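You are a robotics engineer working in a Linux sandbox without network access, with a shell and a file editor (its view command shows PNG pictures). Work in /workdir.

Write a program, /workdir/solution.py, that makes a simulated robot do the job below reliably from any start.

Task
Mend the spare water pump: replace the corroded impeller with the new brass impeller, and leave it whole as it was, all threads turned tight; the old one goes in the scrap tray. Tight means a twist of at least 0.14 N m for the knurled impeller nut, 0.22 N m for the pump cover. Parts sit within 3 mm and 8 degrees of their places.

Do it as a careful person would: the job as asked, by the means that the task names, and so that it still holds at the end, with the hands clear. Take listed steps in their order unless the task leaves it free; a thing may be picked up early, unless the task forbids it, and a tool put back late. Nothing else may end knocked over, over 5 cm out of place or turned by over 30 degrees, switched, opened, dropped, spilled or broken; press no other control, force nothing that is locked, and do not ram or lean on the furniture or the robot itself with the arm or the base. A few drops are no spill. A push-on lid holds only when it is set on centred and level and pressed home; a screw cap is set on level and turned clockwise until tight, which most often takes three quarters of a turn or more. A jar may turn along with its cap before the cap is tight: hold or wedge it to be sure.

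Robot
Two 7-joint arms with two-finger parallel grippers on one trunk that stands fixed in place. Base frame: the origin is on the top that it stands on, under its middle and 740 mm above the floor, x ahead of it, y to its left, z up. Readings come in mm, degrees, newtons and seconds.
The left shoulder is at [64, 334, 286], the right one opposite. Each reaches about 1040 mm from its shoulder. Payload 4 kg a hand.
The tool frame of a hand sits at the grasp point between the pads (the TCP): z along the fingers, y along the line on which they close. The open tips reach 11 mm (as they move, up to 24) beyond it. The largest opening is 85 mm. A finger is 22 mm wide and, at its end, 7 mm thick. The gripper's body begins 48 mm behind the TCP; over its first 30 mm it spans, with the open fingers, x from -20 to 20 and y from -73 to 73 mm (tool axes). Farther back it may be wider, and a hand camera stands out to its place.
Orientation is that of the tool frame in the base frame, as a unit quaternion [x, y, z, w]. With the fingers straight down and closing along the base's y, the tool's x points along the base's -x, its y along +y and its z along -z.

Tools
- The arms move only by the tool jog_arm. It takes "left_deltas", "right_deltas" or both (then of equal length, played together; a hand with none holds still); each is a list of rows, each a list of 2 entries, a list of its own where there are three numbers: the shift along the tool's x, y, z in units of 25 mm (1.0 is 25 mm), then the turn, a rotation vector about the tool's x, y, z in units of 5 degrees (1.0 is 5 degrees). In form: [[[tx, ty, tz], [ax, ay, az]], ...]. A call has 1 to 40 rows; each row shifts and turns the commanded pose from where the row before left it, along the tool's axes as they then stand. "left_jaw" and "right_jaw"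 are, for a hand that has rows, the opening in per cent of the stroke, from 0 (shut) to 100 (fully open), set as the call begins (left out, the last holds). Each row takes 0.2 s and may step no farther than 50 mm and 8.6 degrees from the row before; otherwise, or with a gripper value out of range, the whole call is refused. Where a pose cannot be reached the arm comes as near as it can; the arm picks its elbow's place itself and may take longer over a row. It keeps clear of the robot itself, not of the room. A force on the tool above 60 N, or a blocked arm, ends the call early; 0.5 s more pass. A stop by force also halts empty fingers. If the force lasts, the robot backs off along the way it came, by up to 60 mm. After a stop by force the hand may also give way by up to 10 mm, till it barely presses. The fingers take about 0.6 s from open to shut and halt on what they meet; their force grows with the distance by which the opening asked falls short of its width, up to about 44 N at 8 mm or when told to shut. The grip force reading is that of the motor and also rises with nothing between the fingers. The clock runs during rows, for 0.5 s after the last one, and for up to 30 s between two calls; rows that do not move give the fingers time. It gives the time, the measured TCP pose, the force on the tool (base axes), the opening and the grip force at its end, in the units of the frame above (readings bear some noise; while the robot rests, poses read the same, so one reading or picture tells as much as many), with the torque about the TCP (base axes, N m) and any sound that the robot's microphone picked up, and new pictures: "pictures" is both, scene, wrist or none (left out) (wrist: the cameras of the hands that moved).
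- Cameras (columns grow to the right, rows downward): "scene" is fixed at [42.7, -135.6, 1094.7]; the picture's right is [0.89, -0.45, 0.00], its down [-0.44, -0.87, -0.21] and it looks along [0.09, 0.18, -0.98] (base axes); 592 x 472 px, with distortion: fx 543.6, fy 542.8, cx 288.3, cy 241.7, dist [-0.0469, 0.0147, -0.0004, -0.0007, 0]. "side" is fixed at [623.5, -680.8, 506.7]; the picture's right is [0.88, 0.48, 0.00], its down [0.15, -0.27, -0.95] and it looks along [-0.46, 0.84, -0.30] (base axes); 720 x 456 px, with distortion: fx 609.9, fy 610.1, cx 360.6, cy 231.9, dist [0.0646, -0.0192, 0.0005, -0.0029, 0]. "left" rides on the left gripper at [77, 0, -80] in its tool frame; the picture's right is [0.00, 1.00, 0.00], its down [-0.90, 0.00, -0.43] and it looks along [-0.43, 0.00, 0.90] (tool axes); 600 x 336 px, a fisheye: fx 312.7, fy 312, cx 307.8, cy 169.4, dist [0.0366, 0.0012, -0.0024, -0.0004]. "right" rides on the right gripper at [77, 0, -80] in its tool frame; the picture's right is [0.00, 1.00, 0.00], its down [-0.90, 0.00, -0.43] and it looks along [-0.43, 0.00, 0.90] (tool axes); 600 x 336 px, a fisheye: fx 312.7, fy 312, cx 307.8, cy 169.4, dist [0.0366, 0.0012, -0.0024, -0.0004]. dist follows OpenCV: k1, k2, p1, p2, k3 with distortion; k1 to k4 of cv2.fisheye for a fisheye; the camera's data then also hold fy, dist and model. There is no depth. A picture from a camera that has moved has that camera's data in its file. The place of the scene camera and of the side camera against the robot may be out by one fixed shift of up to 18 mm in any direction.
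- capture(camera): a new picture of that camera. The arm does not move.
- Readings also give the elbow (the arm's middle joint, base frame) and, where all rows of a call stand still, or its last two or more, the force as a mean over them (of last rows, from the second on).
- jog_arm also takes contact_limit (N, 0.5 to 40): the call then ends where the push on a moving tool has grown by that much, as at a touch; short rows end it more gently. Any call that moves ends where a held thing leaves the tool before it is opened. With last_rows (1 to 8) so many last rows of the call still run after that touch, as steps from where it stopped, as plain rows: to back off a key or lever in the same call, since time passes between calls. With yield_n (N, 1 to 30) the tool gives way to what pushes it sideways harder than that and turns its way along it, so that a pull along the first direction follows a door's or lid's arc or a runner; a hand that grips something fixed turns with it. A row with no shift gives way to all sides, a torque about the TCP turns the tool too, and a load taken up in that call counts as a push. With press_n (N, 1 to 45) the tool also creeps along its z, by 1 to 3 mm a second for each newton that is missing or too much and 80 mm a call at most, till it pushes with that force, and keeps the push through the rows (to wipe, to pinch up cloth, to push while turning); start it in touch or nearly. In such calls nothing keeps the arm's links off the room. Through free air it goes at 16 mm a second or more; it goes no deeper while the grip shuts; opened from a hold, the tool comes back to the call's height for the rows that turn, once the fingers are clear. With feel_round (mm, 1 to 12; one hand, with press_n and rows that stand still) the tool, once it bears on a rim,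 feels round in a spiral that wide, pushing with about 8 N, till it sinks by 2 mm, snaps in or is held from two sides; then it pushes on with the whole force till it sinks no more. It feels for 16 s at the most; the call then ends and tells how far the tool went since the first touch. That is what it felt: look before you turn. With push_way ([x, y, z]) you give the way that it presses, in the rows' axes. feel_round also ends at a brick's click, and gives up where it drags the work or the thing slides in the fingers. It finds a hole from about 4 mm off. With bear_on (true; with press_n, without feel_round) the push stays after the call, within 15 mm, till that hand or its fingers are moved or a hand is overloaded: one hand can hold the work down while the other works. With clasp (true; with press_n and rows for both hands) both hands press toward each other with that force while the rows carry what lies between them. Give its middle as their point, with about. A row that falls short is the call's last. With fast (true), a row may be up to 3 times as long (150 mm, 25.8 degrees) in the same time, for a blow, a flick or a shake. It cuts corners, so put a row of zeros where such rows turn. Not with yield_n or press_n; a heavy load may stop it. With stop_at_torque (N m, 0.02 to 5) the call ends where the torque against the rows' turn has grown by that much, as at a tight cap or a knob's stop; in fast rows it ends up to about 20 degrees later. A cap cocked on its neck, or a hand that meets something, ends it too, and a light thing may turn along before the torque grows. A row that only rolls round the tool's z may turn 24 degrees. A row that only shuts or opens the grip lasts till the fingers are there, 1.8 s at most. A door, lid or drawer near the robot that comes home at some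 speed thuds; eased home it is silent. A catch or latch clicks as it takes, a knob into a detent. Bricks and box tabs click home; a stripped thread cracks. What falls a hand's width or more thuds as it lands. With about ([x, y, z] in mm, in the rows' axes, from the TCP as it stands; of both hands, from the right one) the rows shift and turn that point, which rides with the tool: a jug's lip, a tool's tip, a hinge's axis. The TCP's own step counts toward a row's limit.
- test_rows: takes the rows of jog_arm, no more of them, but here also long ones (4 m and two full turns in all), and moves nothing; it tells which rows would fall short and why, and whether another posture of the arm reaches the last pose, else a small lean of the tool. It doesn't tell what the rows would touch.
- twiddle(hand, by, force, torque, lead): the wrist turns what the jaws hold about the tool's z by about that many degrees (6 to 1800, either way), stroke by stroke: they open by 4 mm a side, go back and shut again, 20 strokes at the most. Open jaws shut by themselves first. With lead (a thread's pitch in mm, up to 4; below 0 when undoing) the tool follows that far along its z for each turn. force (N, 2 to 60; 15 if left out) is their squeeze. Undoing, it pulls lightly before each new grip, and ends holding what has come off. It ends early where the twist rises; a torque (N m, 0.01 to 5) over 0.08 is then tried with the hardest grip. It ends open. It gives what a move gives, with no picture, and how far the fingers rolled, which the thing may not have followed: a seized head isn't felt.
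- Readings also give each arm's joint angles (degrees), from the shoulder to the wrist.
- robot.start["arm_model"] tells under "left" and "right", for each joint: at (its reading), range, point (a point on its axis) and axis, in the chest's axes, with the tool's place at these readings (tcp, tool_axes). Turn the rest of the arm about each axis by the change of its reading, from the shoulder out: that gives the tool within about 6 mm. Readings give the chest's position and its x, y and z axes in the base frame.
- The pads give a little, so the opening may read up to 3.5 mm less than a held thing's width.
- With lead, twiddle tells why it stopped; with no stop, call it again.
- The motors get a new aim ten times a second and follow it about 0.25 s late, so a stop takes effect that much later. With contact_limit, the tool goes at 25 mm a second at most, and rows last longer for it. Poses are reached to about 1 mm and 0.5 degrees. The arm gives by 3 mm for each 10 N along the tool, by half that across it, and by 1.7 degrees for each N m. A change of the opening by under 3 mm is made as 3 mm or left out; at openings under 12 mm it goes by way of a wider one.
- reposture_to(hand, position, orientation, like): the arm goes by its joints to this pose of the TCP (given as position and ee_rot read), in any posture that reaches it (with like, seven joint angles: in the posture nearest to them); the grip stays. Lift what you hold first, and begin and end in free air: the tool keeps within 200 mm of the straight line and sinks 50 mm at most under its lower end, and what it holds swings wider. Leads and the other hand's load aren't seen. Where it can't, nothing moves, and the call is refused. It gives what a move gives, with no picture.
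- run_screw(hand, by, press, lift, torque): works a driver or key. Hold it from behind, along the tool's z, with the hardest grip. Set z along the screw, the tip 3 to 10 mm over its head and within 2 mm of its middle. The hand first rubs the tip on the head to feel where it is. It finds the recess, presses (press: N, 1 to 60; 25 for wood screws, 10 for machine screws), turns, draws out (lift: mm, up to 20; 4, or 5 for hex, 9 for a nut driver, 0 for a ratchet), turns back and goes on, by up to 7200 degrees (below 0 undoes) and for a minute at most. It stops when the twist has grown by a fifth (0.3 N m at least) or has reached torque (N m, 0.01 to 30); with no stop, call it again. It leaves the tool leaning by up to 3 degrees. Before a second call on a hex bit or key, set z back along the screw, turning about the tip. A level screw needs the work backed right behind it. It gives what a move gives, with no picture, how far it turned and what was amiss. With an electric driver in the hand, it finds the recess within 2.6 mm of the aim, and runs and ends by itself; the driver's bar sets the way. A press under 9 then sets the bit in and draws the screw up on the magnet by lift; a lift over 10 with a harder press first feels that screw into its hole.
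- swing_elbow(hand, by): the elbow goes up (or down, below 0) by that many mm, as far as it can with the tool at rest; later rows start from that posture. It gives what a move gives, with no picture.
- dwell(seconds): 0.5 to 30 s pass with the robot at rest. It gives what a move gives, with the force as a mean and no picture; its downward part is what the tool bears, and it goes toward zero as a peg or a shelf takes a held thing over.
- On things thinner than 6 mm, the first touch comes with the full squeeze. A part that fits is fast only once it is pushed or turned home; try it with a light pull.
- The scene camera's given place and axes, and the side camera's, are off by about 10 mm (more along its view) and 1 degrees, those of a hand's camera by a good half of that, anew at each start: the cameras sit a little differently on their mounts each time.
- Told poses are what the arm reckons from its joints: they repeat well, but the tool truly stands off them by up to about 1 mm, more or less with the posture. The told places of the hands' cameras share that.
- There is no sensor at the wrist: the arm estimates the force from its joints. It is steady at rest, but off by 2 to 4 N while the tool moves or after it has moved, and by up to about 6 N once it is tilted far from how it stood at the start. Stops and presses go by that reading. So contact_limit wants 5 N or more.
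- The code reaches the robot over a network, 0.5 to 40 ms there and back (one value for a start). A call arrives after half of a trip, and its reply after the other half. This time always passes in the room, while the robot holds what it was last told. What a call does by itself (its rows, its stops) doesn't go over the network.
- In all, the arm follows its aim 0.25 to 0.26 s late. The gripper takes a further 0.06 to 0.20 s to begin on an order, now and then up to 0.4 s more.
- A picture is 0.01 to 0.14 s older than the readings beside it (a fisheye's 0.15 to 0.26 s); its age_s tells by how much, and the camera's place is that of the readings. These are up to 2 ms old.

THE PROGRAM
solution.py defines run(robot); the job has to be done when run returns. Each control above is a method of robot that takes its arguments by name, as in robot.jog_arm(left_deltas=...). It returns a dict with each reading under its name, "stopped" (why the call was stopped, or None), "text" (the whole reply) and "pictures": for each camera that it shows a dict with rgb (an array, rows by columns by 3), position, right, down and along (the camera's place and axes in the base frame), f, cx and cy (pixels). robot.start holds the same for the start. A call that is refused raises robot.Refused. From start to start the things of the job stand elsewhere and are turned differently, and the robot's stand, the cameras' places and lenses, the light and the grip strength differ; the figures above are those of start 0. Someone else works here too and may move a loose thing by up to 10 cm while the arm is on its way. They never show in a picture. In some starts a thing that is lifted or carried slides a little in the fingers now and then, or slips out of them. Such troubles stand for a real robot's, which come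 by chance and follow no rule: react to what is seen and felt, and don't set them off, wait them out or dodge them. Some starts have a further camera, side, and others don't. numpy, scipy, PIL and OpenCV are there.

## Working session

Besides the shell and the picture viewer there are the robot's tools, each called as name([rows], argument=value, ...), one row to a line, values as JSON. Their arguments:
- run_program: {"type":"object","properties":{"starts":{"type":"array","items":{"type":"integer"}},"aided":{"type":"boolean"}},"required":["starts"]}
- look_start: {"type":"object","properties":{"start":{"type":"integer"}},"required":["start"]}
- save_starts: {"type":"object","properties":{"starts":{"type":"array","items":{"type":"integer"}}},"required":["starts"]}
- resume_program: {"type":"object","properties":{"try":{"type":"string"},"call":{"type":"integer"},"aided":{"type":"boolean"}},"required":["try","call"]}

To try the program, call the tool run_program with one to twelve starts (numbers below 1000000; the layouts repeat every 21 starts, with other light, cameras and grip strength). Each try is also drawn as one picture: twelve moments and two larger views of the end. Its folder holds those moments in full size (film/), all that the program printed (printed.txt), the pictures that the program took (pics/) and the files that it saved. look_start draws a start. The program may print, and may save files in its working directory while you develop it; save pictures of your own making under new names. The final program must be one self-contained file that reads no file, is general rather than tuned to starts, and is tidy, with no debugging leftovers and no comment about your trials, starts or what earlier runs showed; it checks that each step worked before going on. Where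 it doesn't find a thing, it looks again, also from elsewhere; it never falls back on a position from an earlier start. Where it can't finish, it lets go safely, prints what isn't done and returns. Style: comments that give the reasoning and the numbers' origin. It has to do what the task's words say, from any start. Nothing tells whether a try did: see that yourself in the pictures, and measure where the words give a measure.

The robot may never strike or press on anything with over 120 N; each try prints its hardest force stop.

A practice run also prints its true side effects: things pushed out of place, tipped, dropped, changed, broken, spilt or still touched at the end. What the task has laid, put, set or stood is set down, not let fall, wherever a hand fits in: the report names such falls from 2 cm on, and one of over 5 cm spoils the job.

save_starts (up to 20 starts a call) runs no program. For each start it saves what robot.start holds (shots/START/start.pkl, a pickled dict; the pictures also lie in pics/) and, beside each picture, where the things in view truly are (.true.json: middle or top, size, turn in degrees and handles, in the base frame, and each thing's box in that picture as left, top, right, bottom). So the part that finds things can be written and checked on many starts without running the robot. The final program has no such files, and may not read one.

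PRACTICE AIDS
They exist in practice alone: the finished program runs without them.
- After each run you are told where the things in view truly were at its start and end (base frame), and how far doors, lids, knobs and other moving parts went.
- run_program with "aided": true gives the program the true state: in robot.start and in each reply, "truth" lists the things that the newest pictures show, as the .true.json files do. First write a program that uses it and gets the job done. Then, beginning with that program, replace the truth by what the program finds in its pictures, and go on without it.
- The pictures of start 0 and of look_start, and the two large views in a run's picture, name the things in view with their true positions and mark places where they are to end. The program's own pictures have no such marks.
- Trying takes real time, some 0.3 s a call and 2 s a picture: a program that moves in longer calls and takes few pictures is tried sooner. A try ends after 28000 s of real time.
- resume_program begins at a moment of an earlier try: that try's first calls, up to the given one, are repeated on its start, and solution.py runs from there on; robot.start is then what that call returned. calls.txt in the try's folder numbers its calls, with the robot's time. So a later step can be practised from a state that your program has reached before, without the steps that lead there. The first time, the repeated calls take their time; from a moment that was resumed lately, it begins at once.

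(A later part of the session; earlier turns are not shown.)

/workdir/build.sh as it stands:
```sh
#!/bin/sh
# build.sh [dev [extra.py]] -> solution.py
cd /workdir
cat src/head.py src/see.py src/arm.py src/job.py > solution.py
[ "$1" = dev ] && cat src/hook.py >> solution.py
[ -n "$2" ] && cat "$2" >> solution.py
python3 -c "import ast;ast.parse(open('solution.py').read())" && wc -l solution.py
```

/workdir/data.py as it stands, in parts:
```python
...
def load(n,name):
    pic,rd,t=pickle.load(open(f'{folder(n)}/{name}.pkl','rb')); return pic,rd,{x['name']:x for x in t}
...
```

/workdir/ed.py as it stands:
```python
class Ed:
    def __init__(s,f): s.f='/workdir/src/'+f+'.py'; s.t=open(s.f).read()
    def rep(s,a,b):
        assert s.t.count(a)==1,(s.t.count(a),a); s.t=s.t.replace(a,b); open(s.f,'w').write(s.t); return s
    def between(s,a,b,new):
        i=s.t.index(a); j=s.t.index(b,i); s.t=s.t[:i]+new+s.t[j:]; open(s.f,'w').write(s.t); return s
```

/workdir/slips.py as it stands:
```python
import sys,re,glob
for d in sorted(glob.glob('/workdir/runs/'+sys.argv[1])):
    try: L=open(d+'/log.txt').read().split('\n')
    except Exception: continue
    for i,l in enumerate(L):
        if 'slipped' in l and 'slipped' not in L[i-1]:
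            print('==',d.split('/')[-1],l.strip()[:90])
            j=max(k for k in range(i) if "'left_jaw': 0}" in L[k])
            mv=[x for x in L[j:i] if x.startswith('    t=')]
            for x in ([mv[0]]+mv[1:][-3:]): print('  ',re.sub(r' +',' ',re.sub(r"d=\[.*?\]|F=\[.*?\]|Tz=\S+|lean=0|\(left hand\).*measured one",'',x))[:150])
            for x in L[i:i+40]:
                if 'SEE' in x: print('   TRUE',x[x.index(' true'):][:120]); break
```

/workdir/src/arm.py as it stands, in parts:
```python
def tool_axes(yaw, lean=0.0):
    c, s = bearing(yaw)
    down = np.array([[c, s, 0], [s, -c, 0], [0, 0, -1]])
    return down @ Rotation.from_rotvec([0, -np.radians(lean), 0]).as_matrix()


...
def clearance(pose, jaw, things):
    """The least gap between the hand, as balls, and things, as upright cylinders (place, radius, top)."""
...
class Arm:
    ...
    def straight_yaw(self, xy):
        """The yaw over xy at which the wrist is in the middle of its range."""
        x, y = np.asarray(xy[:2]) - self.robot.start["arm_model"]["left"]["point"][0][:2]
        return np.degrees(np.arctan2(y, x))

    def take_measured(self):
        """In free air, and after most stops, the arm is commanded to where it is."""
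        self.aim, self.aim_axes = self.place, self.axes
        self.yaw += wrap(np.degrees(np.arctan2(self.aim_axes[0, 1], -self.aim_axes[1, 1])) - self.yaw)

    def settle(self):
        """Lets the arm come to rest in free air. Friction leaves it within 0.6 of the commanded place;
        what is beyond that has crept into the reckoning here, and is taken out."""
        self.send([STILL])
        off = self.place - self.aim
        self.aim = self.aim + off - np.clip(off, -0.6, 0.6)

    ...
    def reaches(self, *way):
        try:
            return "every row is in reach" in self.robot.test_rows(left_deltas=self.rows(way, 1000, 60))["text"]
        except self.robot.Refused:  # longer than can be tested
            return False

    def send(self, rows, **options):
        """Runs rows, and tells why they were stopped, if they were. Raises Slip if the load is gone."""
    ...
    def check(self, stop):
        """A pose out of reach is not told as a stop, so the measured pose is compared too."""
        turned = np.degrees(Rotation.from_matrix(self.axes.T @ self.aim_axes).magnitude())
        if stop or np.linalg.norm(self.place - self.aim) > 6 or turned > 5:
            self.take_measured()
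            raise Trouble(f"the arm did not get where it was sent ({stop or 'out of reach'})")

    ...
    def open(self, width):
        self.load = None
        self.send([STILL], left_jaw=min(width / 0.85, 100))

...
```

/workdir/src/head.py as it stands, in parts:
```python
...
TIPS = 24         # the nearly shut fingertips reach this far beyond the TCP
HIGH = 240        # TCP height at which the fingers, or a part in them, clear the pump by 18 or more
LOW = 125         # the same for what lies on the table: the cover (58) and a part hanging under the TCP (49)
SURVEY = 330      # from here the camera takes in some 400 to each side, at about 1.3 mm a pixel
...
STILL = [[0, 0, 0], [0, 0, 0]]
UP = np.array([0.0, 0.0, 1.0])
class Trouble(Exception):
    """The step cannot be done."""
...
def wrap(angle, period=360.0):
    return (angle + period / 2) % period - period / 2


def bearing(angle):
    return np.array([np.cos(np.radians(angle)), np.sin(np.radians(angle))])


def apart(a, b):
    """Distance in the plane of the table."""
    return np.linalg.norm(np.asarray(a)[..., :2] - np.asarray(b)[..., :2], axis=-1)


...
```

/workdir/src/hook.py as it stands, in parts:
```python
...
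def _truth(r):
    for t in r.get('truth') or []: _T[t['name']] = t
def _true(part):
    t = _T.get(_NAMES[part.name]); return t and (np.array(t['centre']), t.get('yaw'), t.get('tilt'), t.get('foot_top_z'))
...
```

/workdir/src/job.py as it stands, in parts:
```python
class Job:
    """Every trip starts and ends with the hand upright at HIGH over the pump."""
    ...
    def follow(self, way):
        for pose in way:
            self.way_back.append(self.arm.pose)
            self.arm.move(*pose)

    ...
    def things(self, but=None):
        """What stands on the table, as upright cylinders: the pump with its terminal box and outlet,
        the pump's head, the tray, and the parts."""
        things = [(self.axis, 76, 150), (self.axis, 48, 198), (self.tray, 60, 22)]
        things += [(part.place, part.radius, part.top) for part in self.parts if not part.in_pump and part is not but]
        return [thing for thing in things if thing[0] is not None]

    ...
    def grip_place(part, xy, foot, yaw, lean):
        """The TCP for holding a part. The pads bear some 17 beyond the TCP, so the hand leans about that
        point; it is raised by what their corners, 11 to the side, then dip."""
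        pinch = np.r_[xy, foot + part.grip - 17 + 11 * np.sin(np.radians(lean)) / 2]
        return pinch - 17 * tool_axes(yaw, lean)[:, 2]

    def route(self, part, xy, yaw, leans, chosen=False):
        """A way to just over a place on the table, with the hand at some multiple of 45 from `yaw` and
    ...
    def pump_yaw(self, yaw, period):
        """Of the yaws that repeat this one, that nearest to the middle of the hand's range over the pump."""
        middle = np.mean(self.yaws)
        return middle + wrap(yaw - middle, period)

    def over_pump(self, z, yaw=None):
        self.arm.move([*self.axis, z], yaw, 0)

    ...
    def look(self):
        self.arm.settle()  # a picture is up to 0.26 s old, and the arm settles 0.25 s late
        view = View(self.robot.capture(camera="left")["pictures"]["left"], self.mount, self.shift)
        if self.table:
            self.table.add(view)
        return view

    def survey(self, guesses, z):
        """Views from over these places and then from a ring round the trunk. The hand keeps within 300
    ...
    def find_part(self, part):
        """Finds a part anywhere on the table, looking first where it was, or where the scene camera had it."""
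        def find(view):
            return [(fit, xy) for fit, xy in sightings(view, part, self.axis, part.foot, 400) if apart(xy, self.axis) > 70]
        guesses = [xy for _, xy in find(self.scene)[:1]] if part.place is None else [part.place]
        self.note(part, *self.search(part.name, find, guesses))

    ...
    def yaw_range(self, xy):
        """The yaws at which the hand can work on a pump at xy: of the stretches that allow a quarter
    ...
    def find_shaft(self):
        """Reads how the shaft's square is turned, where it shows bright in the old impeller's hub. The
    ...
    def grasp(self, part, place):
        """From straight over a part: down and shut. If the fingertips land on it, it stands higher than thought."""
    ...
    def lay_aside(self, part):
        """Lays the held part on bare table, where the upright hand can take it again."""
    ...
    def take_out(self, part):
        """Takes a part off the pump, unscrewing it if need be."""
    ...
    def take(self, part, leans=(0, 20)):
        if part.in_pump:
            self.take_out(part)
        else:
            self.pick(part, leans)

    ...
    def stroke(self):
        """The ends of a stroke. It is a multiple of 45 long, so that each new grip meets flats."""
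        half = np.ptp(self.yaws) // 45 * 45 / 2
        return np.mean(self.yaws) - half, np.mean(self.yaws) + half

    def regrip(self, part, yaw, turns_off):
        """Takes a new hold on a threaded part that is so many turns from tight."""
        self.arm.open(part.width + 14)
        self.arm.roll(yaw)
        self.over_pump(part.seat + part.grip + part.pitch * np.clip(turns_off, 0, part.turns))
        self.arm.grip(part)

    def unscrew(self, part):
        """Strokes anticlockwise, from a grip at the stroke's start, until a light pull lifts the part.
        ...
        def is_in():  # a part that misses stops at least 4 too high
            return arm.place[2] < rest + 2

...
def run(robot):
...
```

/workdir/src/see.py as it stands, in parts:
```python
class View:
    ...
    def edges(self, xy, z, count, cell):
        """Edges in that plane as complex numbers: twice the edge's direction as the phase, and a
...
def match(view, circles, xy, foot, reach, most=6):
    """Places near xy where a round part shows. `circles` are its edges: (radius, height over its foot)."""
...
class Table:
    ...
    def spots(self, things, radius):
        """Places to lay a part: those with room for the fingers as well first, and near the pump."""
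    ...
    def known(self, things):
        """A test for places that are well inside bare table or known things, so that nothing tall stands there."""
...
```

View /workdir/v/m.png

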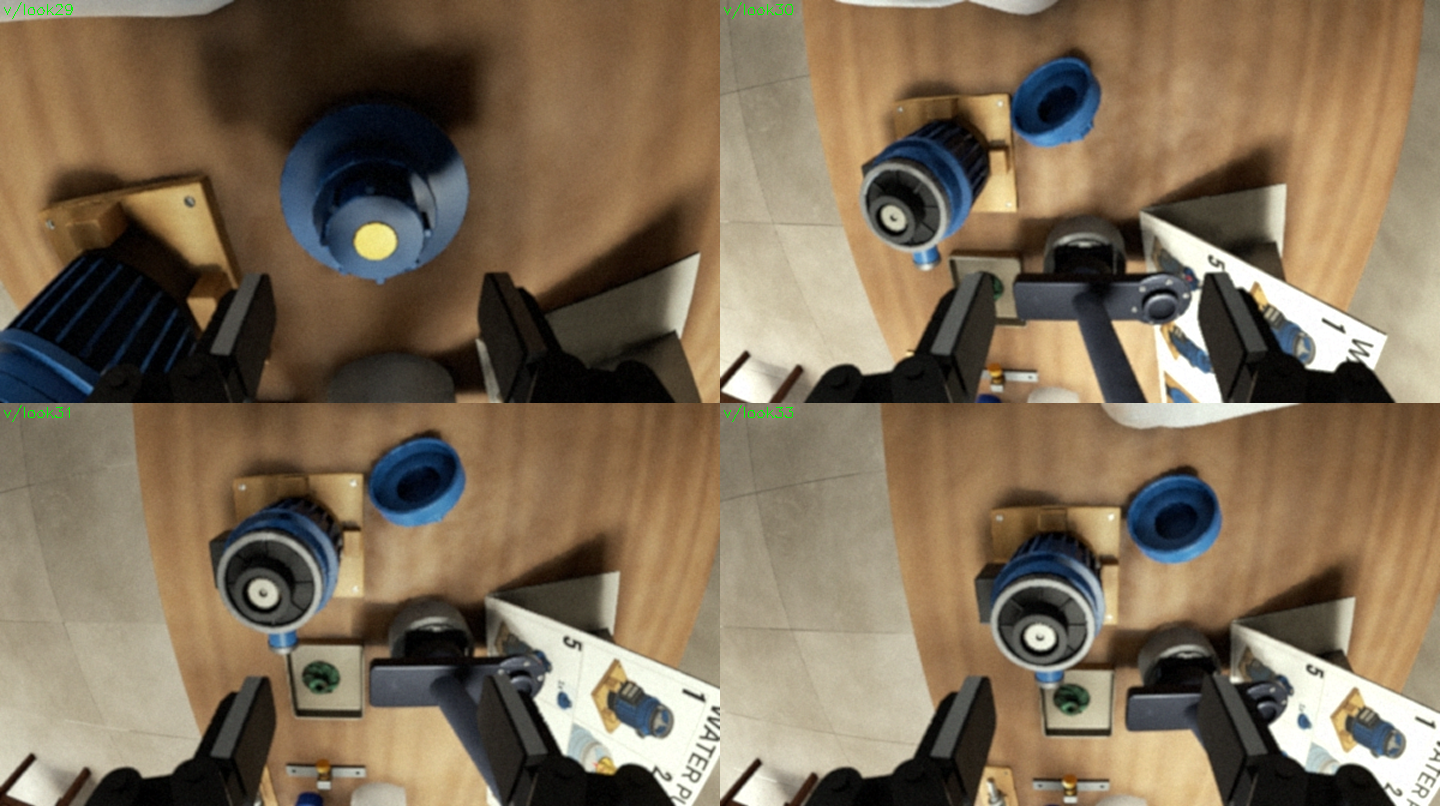

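```bash
cd /workdir
python3 - <<'EOF'
import re,glob
for s in (1,5,7,8,2,9,20,18,6):
    L=open(f'/workdir/runs/030_start{s}/log.txt').read().split('\n'); out=[]
    for i,l in enumerate(L):
        if '> route' in l: name=l.split(':')[1].split(' t=')[0][:7]
        if 'ROUTE' in l and 'None' not in l:
            l=re.sub(r'np\.(float|int)\d+|array','',l)
            m=re.match(r'\s*ROUTE \[\s*(\S+)\s+(\S+?)\s*\] .*\]\), \(?(-?[\d.]+)\)?, (\d+)\)\] tests',l)
            out.append(f"{name}({float(m.group(1)):.0f},{float(m.group(2)):.0f})y{float(m.group(3)):.0f}"+('L' if m.group(4)!='0' else '')+('S' if '125.' in l else ''))
    print(s,[l for l in L if 'AXIS' in l][0].split(']')[-3][-40:] if 0 else '',' '.join(out))
EOF
```

```text
1  pump co(-10,-151)y-52 diffuse(200,-291)y-45 impelle(290,-131)y128 corrode(138,59)y-24 brass i(254,-57)y43 impelle(289,-130)y-8 diffuse(201,-292)y-45 pump co(-9,-152)y-142
5  pump co(-11,-161)y-52 diffuse(179,-301)y45 impelle(269,-171)y-52 corrode(139,59)y-22 brass i(287,-70)y-70 impelle(271,-172)y-52 diffuse(180,-302)y45 pump co(-8,-163)y-142
7  pump co(261,-270)y82 diffuse(11,-180)y-135 impelle(291,-130)y128 corrode(138,59)y-22 brass i(240,94)y-90 impelle(290,-130)y-8 diffuse(10,-181)y-135 pump co(261,-271)y-98
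8  pump co(1,-208)y82 diffuse(271,-8)y-90 impelle(31,-108)y-188 corrode(134,60)y-24 brass i(249,-110)y42L brass i(291,-188)y-114 brass i(291,-188)y-114L brass i(290,-189)y-113 impelle(30,-109)y-188 diffuse(270,-9)y-90 pump co(0,-209)y-142
2  pump co(-140,-149)y30 diffuse(-140,-269)y-45 impelle(70,-79)y75 corrode(210,-176)y-67 brass i(244,-288)y34S impelle(71,-80)y75 diffuse(-139,-270)y-45 pump co(-142,-150)y30
9  pump co(-140,-150)y30 diffuse(-140,-270)y-45 impelle(70,-80)y30 corrode(208,-179)y68 brass i(164,-345)y41LS brass i(140,-70)y-22 brass i(140,-70)y-22L brass i(140,-71)y-20 impelle(71,-79)y30 diffuse(-140,-269)y-45 pump co(-141,-150)y30
20  pump co(-140,-149)y30 diffuse(-100,-319)y-180S impelle(60,-79)y30 corrode(208,-179)y23 brass i(208,-304)y22S impelle(60,-79)y75 diffuse(-101,-319)y-180S pump co(-140,-149)y30
18  pump co(-139,-149)y30 diffuse(-99,-329)y-180S impelle(71,-79)y30 corrode(208,-182)y-66 brass i(158,-325)y4LS brass i(227,-292)y8S impelle(71,-79)y30
6  pump co(-140,-159)y30 diffuse(-100,-319)y-180S impelle(70,-79)y75 corrode(207,-178)y24 brass i(185,-282)y20S impelle(70,-80)y30 diffuse(-101,-320)y-180S pump co(-140,-161)y30 pump co(-152,-230)y-60
```

```bash
cd /workdir && cp -r src src_030 && python3 - <<'EOF'
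from ed import Ed
Ed('head').rep('''HIGH = 240        # TCP height at which the fingers, or a part in them, clear the pump by 18 or more
''','''HIGH = 240        # TCP height at which the fingers clear the closed pump (198) by 18
''').rep('TRIES = 4','TRIES = 6').rep('''        return self.edges[0][1]

''','''        return self.edges[0][1]

    @property
    def carry(self):
        """The TCP height for crossing the open pump: the highest that can be under a part is the
        diffuser, at 170, and 16 are left for a part that has slid in the fingers."""
        return 186 + self.grip

''')
a=Ed('arm')
a.between('    def settle(self):','    def reaches','''    def settle(self):
        """Lets the arm come to rest in free air. Friction leaves it within 0.6 of the commanded place;
        what is beyond that has crept into the reckoning here, and is taken out."""
        self.send([STILL])
        off = self.place - self.aim
        self.aim = self.aim + off - np.clip(off, -0.6, 0.6)

    def rows(self, way, step=48, turn=8):
        """Rows for straight legs through these poses. A row may be 50 and 8.6 degrees long, a mere roll 24."""
        place, axes, yaw, lean, rows = self.aim, self.aim_axes, self.yaw, self.lean, []
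        for goal, to_yaw, to_lean in way:
            shift = np.asarray(goal, float) - place
            askew = Rotation.from_matrix(tool_axes(yaw, lean).T @ axes).as_rotvec()
            angle = np.hypot(to_yaw - yaw, to_lean - lean) + np.degrees(np.linalg.norm(askew))
            roll = np.allclose([*shift, *askew, lean, to_lean], 0)
            count = int(np.ceil(max(np.linalg.norm(shift) / step, angle / max(turn, 23 * roll)) - 1e-6))
            for part in np.arange(1, count + 1) / count:
                then = tool_axes(yaw + (to_yaw - yaw) * part, lean + (to_lean - lean) * part)
                then = then @ Rotation.from_rotvec(askew * (1 - part)).as_matrix()
                rows.append([np.round(axes.T @ shift / count / 25, 6).tolist(),
                             np.round(np.degrees(Rotation.from_matrix(axes.T @ then).as_rotvec()) / 5, 6).tolist()])
                axes = then
            place, yaw, lean = place + shift, to_yaw, to_lean
        return rows or [STILL]

''')
a.between('    def run(self, place','    def check','''    def run(self, way, step=48, **options):
        rows = self.rows(way, step)
        place, self.yaw, self.lean = way[-1]
        self.aim, self.aim_axes = np.array(place, float), tool_axes(self.yaw, self.lean)
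        return self.send(rows, **options)

''')
a.between('    def move(self, place','    def holds','''    def travel(self, way):
        self.check(self.run(way))

    def move(self, place, yaw=None, lean=None):
        self.travel([(place, self.yaw if yaw is None else yaw, self.lean if lean is None else lean)])

    def roll(self, yaw):
        self.move(self.aim, yaw)

    def slide(self, z, step=4, force=7):
        """Goes gently up or down to that height. True if something holds it back. The force reading
        wanders by some 4 N, so a touch counts only if a second push gets no farther."""
        while True:
            before = self.place[2]
            stop = self.run([(np.r_[self.aim[:2], z], self.yaw, self.lean)], step, contact_limit=force)
            if "row's line" not in stop:
                self.check(stop)
                return False
            self.aim[2] = self.place[2]
            if abs(self.place[2] - before) < 1.5:
                return True

    def press(self, rows, **options):
        """Rows with a steady push. They leave the commanded pose some mm off, until `come_free`."""
        self.send(rows, **options)
        self.take_measured()

    def come_free(self, z):
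        """Rises out of touch, where the commanded pose can be read off the measured one again."""
        self.send(self.rows([(np.r_[self.aim[:2], z], self.yaw, self.lean)], 15) + [STILL] * 2)
        self.take_measured()

''')
a.rep('''        self.aim, self.aim_axes = self.place, self.axes
        self.yaw += wrap(np.degrees(np.arctan2(self.aim_axes[0, 1], -self.aim_axes[1, 1])) - self.yaw)
''','''        self.aim, self.aim_axes = self.place, self.axes
        yaw = np.degrees(np.arctan2(self.aim_axes[0, 1], -self.aim_axes[1, 1]))
        reckoned = self.straight_yaw(self.aim) - self.read["left_joint angles"][6]
        self.yaw = reckoned + wrap(yaw - reckoned)
''') if 0 else None
j=Ed('job')
j.rep('"""Every trip starts and ends with the hand upright at HIGH over the pump."""','"""Every trip starts and ends with the hand upright over the pump."""')
j.rep('''        self.yaws = None        # the least and greatest yaw that the hand can take over the pump
''','''        self.yaws = None        # the ends of the hand's stroke over the pump
''').rep('        self.way_back = []\n','        self.way = []           # the poses that led away from the pump\n')
j.between('    def follow(self, way):','    def things','''    def follow(self, way):
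        self.way = (self.way or [self.arm.pose]) + way
        self.arm.travel(way)

    def leave(self):
        """Goes back the way it came, from the leg of it that the hand is on."""
        if self.way:
            places = np.array([place for place, _, _ in self.way])
            off = np.linalg.norm(places - self.arm.place, axis=1)
            detours = off[:-1] + off[1:] - np.linalg.norm(np.diff(places, axis=0), axis=1)
            self.arm.travel(self.way[np.argmax(detours < detours.min() + 1)::-1])
            self.way = []

''')
j.between('        for lean in leans:\n            grips = []','    def pump_yaw','''        for lean in leans:
            grips = []
            for to_yaw in yaw + np.arange(-180, 181, 45):
                grip = (self.grip_place(part, xy, 0, to_yaw, lean), to_yaw, lean)
                gap, sure = clearance(grip, jaw, things), known(xy + 80 * bearing(to_yaw))
                # A part that slips from a height fares badly, so the crossing is kept short: as much of
                # the turn as can be is made over the pump's middle, where it would only drop back.
                start = np.clip(to_yaw, *self.yaws)
                cost = abs(to_yaw - start) / 3 + abs(start - self.arm.yaw) / 15 - min(gap, 20) - 15 * sure
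                if gap > 2 and (sure or not chosen):
                    grips.append((cost, start, grip[0], to_yaw))
            for side in [None, *sides]:
                for _, start, place, to_yaw in sorted(grips, key=lambda grip: grip[0]):
                    # From 50 over its top the camera sees a part just as it saw the cover's dot.
                    way = [np.r_[place[:2], part.carry], np.r_[place[:2], part.top + 50]]
                    if side is not None:
                        way[:1] = np.r_[side, part.carry], np.r_[side, LOW], np.r_[place[:2], LOW]
                        if min(clearance((at, to_yaw, lean), jaw, things) for at in np.linspace(*way[1:3], 6)) < 10:
                            continue
                    hub = np.r_[self.axis, part.carry]
                    way = [(hub, self.arm.yaw, 0), (hub, start, 0)] + [(at, to_yaw, lean) for at in way]
                    if self.arm.reaches(*way, (place - 5 * UP, to_yaw, lean)):
                        return way
        return None

''')
j.rep('''        self.yaws = self.yaw_range(axis) or yaws
''','''        yaws = self.yaw_range(axis) or yaws
        half = np.ptp(yaws) // 45 * 45 / 2  # a stroke is a multiple of 45 long, so that each new grip meets flats
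        self.yaws = np.mean(yaws) - half, np.mean(yaws) + half
''').rep('        self.way_back.clear()\n','        self.way = []\n')
j.rep('''        if arm.slide(place[2], step=4):
''','''        if arm.slide(place[2]):
''')
j.rep('''                    arm.move(place + 30 * UP, step=10)
                    self.leave()
''','''                    self.way = self.way[2:]  # back as far as the pump, without the turn there
                    self.leave()
''')
j.between('    def take_out(self, part):','    def take(self','''    def take_out(self, part):
        """Takes a part off the pump, unscrewing it if need be."""
        arm = self.arm
        arm.open(part.width + 14)
        self.over_pump(HIGH, self.yaws[0] if part.turns else self.pump_yaw(part.yaw, 45))
        arm.settle()
        foot = part.seat + part.loose * part.turns * part.pitch
        self.over_pump(foot + part.top + TIPS + 12)
        self.grasp(part, np.r_[self.axis, foot + part.grip])
        self.lean = 0
        if part.turns:
            self.unscrew(part)
        elif part is self.diffuser:
            part.seat_yaw = part.yaw
        if arm.slide(part.carry - 12, step=5):
            raise Trouble(f"the {part.name} is stuck on the pump")
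        part.in_pump, part.place, part.foot = False, self.axis, 0

''')
j.rep('''        arm.move(np.r_[arm.aim[:2], max(arm.aim[2], min(arm.aim[2] + 40, HIGH))])
        self.leave()
''','''        self.leave()
        self.over_pump(HIGH)
''')
j.between('    def stroke(self):','    def regrip','')
j.rep('''arm, (low, high) = self.arm, self.stroke()
        turned = part.loose''','''arm, (low, high) = self.arm, self.yaws
        turned = part.loose''')
j.between('''        arm, (low, high) = self.arm, self.stroke()
        turned = 0''','''            narrowest, twist = arm.read["left_width"], 0''','''        arm, (low, high) = self.arm, self.yaws
        turned, start = 0, arm.yaw  # the first grip is on the flats that it was brought by
        while turned < part.turns + 2:
            self.regrip(part, start, part.turns - turned)
            arm.move(arm.aim - (0.5 + part.pitch * (start - low) / 360) * UP)  # a light push all through the stroke
            arm.roll(max(start - 360 * max(part.turns - 0.2 - turned, 0), low))
''')
j.rep('''            turned += (high - low) / 360
        return False
''','''            turned, start = turned + (start - low) / 360, high
        return False
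''')
j.between('        self.over_pump(HIGH, self.stroke()[1] if','    # ----- the steps','''        arm.settle()
        self.over_pump(part.carry - 10, arm.yaw if part.turns else self.pump_yaw(part.seat_yaw + self.twist, 90))
        arm.slide(rest - 6, force=10)
        felt = not is_in()
        if felt:
            arm.press([STILL] * 2, press_n=8, feel_round=4)
        if not is_in() and part.square:  # on the shaft but turned a little: rock it by 10 degrees each way
            arm.press([[[0, 0, 0], [0, 0, 0.4 * way]] for way in [1] * 5 + [-1] * 10 + [1] * 5], press_n=6)
        part.in_pump = is_in()
        if part.in_pump:
            arm.open(part.width + 14)
        if felt:
            arm.come_free(part.carry)
            self.over_pump(part.carry)
        return part.in_pump

''')
j.rep('''            self.leave()
            self.lay_aside(part)
            return False
''','''            self.lay_aside(part)
            return False
''').rep('''        self.way_back[-1] = (np.r_[self.axis, HIGH], self.arm.yaw, 0)
        self.leave()
        return home''','''        self.over_pump(HIGH)
        return home''').rep('''            arm.slide(TIPS, step=4)
''','''            arm.slide(TIPS)
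''')
EOF
grep -n "stroke()\|way_back\|clear_of_pump\|step=" src/*.py | grep -v arm0
```

```text
src/arm.py:67:    def rows(self, way, step=48, turn=8):
src/arm.py:102:    def run(self, way, step=48, **options):
src/arm.py:124:    def slide(self, z, step=4, force=7):
src/job.py:309:        if arm.slide(part.carry - 12, step=5):
src/job.py:367:                if not arm.slide(arm.aim[2] + 8, step=2):
src/job.py:401:        home = arm.slide(top - 6, step=2) and arm.place[2] < top + 2
```

```bash
cd /workdir && cat data.py | head -30; python3 - <<'EOF'
import sys; sys.path.insert(0,'/workdir')
import numpy as np, pickle, glob
from scipy.spatial.transform import Rotation
import data
for n in (0,2,3,7):
    st=pickle.load(open(f'/workdir/shots/{n}/start.pkl','rb'))
    if n==0: print({k:st['arm_model']['left'][k] for k in ('range',)})
    for name in 'hover pump400 pump320 pump250a pump250b tray330 imp110'.split():
        try: p,r,t=data.load(n,name)
        except Exception as e: continue
        ax=Rotation.from_quat(r['left_ee_rot']).as_matrix(); x,y=np.array(r['left_position'][:2])-st['arm_model']['left']['point'][0][:2]
        print(n,name,round(np.degrees(np.arctan2(ax[0,1],-ax[1,1]))),round(np.degrees(np.arctan2(y,x))-r['left_joint angles'][6]),r['left_joint angles'])
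EOF
```

```text
import sys,glob; sys.path.insert(0,'/workdir')
from dev import *
def folder(n): return [f for f in sorted(glob.glob(f'/workdir/runs/02[345]_start{n}'))][-1]
def load(n,name):
    pic,rd,t=pickle.load(open(f'{folder(n)}/{name}.pkl','rb')); return pic,rd,{x['name']:x for x in t}
def sheet(ims,cols,path='/workdir/v/m.png',labels=None):
    ims=[np.ascontiguousarray((np.dstack([i]*3) if i.ndim==2 else i)[:,:,::-1]).astype('u1') for i in ims]
    for k,i in enumerate(ims): cv2.putText(i,str(labels[k] if labels else k),(3,14),0,0.5,(0,255,0),1)
    while len(ims)%cols: ims.append(ims[0]*0)
    cv2.imwrite(path,np.vstack([np.hstack(ims[i:i+cols]) for i in range(0,len(ims),cols)]))
{'range': [[-175.0, 175.0], [-126.0, 126.0], [-175.0, 175.0], [2.0, 145.0], [-175.0, 175.0], [-117.0, 117.0], [-175.0, 175.0]]}
0 hover -90 -93 [69.2, 15.2, 8.8, 71.5, -2.5, 93.4, 29.1]
0 pump400 -60 -64 [87.4, 22.0, 14.5, 62.2, -5.4, 96.6, -14.5]
0 pump320 -60 -65 [87.2, 22.1, 13.1, 76.6, -5.0, 82.1, -14.3]
0 pump250a -105 -107 [81.5, 24.5, 4.3, 85.8, -2.0, 70.0, 28.0]
0 pump250b -15 -25 [95.7, 25.1, 25.4, 86.9, -11.2, 70.3, -53.7]
0 tray330 0 2 [93.6, -4.8, 16.7, 106.7, 1.5, 77.6, -77.3]
0 imp110 0 -18 [78.9, 30.4, 25.6, 109.8, -18.2, 43.9, -43.2]
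2 hover -90 -89 [59.5, 15.6, -5.5, 71.2, 1.7, 93.4, 25.2]
2 pump400 15 12 [97.8, 32.4, 8.6, 45.3, -4.6, 102.8, -106.5]
2 pump320 15 12 [98.3, 31.4, 8.0, 61.6, -4.1, 87.5, -106.1]
2 pump250a -30 -29 [92.7, 33.1, -2.6, 71.8, 1.5, 75.4, -65.4]
2 pump250b 60 52 [105.1, 33.2, 19.5, 72.7, -10.9, 75.8, -145.8]
2 tray330 0 -3 [77.2, 31.2, 7.5, 60.2, -3.9, 89.0, -70.8]
2 imp110 0 -5 [77.3, 56.0, 10.2, 53.4, -8.9, 71.3, -68.8]
3 hover -90 -96 [79.3, 15.4, 22.8, 72.1, -5.9, 93.4, 32.3]
3 pump400 15 3 [109.6, 33.9, 37.3, 46.4, -20.4, 104.4, -97.6]
3 pump320 15 2 [112.6, 33.4, 36.2, 62.8, -18.9, 89.3, -95.9]
3 pump250a -30 -41 [108.2, 33.9, 25.5, 72.5, -14.6, 76.8, -53.1]
3 pump250b 60 41 [117.9, 37.0, 44.3, 73.0, -25.2, 79.6, -135.1]
3 tray330 0 -12 [89.6, 32.8, 32.2, 60.8, -16.8, 90.7, -61.9]
7 hover -90 -88 [56.5, 15.5, -9.7, 71.6, 2.6, 92.9, 24.5]
7 pump400 -60 -61 [80.0, 21.8, 1.9, 62.3, -0.6, 96.0, -18.4]
7 pump320 -60 -60 [79.4, 22.0, 0.9, 76.5, -0.3, 81.5, -18.5]
7 pump250a -105 -102 [73.7, 24.7, -7.6, 86.0, 3.4, 69.5, 23.2]
7 pump250b -15 -20 [87.1, 24.5, 12.6, 86.3, -5.6, 69.9, -58.7]
7 tray330 0 0 [81.8, -4.0, 6.2, 106.3, 0.4, 77.8, -75.7]
7 imp110 0 -8 [61.9, 17.9, 11.5, 130.6, -6.8, 32.0, -45.2]
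```

```bash
cd /workdir && python3 - <<'EOF'
from ed import Ed
a=Ed('arm')
a.rep('''        self.aim, self.aim_axes = self.place, self.axes
        self.yaw += wrap(np.degrees(np.arctan2(self.aim_axes[0, 1], -self.aim_axes[1, 1])) - self.yaw)
''','''        self.aim, self.aim_axes = self.place, self.axes
        rough = self.straight_yaw(self.aim) - self.read["left_joint angles"][6]  # tells which full turn it is in
        self.yaw = rough + wrap(np.degrees(np.arctan2(self.aim_axes[0, 1], -self.aim_axes[1, 1])) - rough)
''').rep('''        self.yaw = self.straight_yaw(self.place) - self.read["left_joint angles"][6]
''','')
j=Ed('job')
j.rep('''    def leave(self):''','''    def set_out(self, route):
        """The same for a route. The turn over the pump that it begins with is not undone on the way back."""
        self.way = route
        self.arm.travel([(route[0][0], self.arm.yaw, 0), *route])

    def leave(self):''')
j.rep('''                    way = [(hub, self.arm.yaw, 0), (hub, start, 0)] + [(at, to_yaw, lean) for at in way]
                    if self.arm.reaches(*way, (place - 5 * UP, to_yaw, lean)):''','''                    way = [(hub, start, 0)] + [(at, to_yaw, lean) for at in way]
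                    if self.arm.reaches((hub, self.arm.yaw, 0), *way, (place - 5 * UP, to_yaw, lean)):''')
j.rep('''                    self.way = self.way[2:]  # back as far as the pump, without the turn there
''','')
j.rep('''            self.follow(way)
            view, believed''','''            self.set_out(way)
            view, believed''')
j.rep('''        self.follow(way)
        rest =''','''        self.set_out(way)
        rest =''')
h=Ed('hook')
h.rep("""        if name == 'seat' and _T:
            self.look(); t = _true(part)""","""        if name == 'seat' and _T:
            _truth(self.robot.capture(camera='left')); t = _true(part)""")
EOF
cat > x_drop.py <<'EOF'

# ---- experiment: deliberate drops (dev only)
def _steps(self):
    rng = np.random.default_rng(int(abs(sum(self.robot.start['left_joint angles'])) * 10))
    arm = self.arm
    def record(part, tag):
        arm.take_measured(); at = arm.place; arm.open(part.width + 14); self.leave(); self.over_pump(HIGH)
        self.robot.dwell(seconds=1.5)
        views = self.survey([at[:2], (at[:2] + self.axis) / 2], SURVEY)
        next(views); next(views); self.leave()
        t = _true(part); print('DROP', part.name, tag, 'hand', at, 'r', round(apart(at, self.axis)), '->', t, 'r', t and round(apart(t[0], self.axis)))
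        part.place, part.in_pump = t[0][:2], False
        if t[0][2] > -50 and apart(part.place, (0, 0)) < 420:
            for dx in (0, 1):
                for turn in (0, 45, -45, 90, -90):
                    yaw = np.mean(self.yaws) + turn + 60 * dx
                    pose = (np.r_[part.place, 230], yaw, 0)
                    if arm.reaches(pose): self.follow([pose]); self.look(); self.leave(); break
        pickle.dump({k: v for k, v in vars(self).items() if k in ('mount', 'shift', 'axis', 'tray', 'yaws', 'grips')} | {'bare': self.table.bare, 'aim': (arm.aim, arm.aim_axes, arm.yaw), 'time': arm.read['time_s'],
                     'parts': [{k: v for k, v in vars(p).items() if k != 'colour'} for p in self.parts]}, open(f'state_{part.name.split()[0]}.pkl', 'wb'))
        return t
    def drop(part, r=None):
        _J.append('drop:' + part.name)
        for xy in self.table.spots(self.things(but=part), part.radius):
            way = self.route(part, xy, arm.yaw, [0], chosen=True)
            if way and len(way) == 3: break
        hub, over, low = way
        if r is None:
            r = rng.choice([100, 130, -1, -2])
        if r < 0:
            self.set_out(way[:2]); self.way = way
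            arm.move(over[0] - rng.uniform(40, 90) * UP); rest = [over] if r == -1 else [low]
        else:
            share = min(r / apart(over[0], hub[0]), 0.95); inbound = rng.random() < 0.5 and r > 0
            self.set_out([hub, (hub[0] + share * (over[0] - hub[0]), hub[1] + share * (over[1] - hub[1]), 0)]); self.way = way
            rest = [hub] if inbound else [over] if r > 0 else [arm.pose]; r = f"{r}{'in' if inbound else 'out'}"
        arm.load = None; at = arm.place
        arm.run(rest, left_jaw=(part.width + 3) / 0.85); arm.settle()
        t = record(part, f'{r} from {at}'); _J.pop(); return t
    def go():
        for part, r in ((self.cover, None), (self.diffuser, None), (self.nut, rng.choice([0, 0, 10, 40, 100, -1])), (self.old, rng.choice([0, 15, 40, 70, 100]))):
            if part is self.old: self.find_shaft()
            self.take_out(part)
            t = drop(part, r)
            if t[0][2] > 100: break
    return [('fold', self.fold_right_arm), ('pump', self.find_pump), ('tray', self.find_tray), ('brass', lambda: self.find_part(self.new)), ('drops', go)]
Job.steps = _steps
EOF
./build.sh dev x_drop.py
```

```text
1118 solution.py
```

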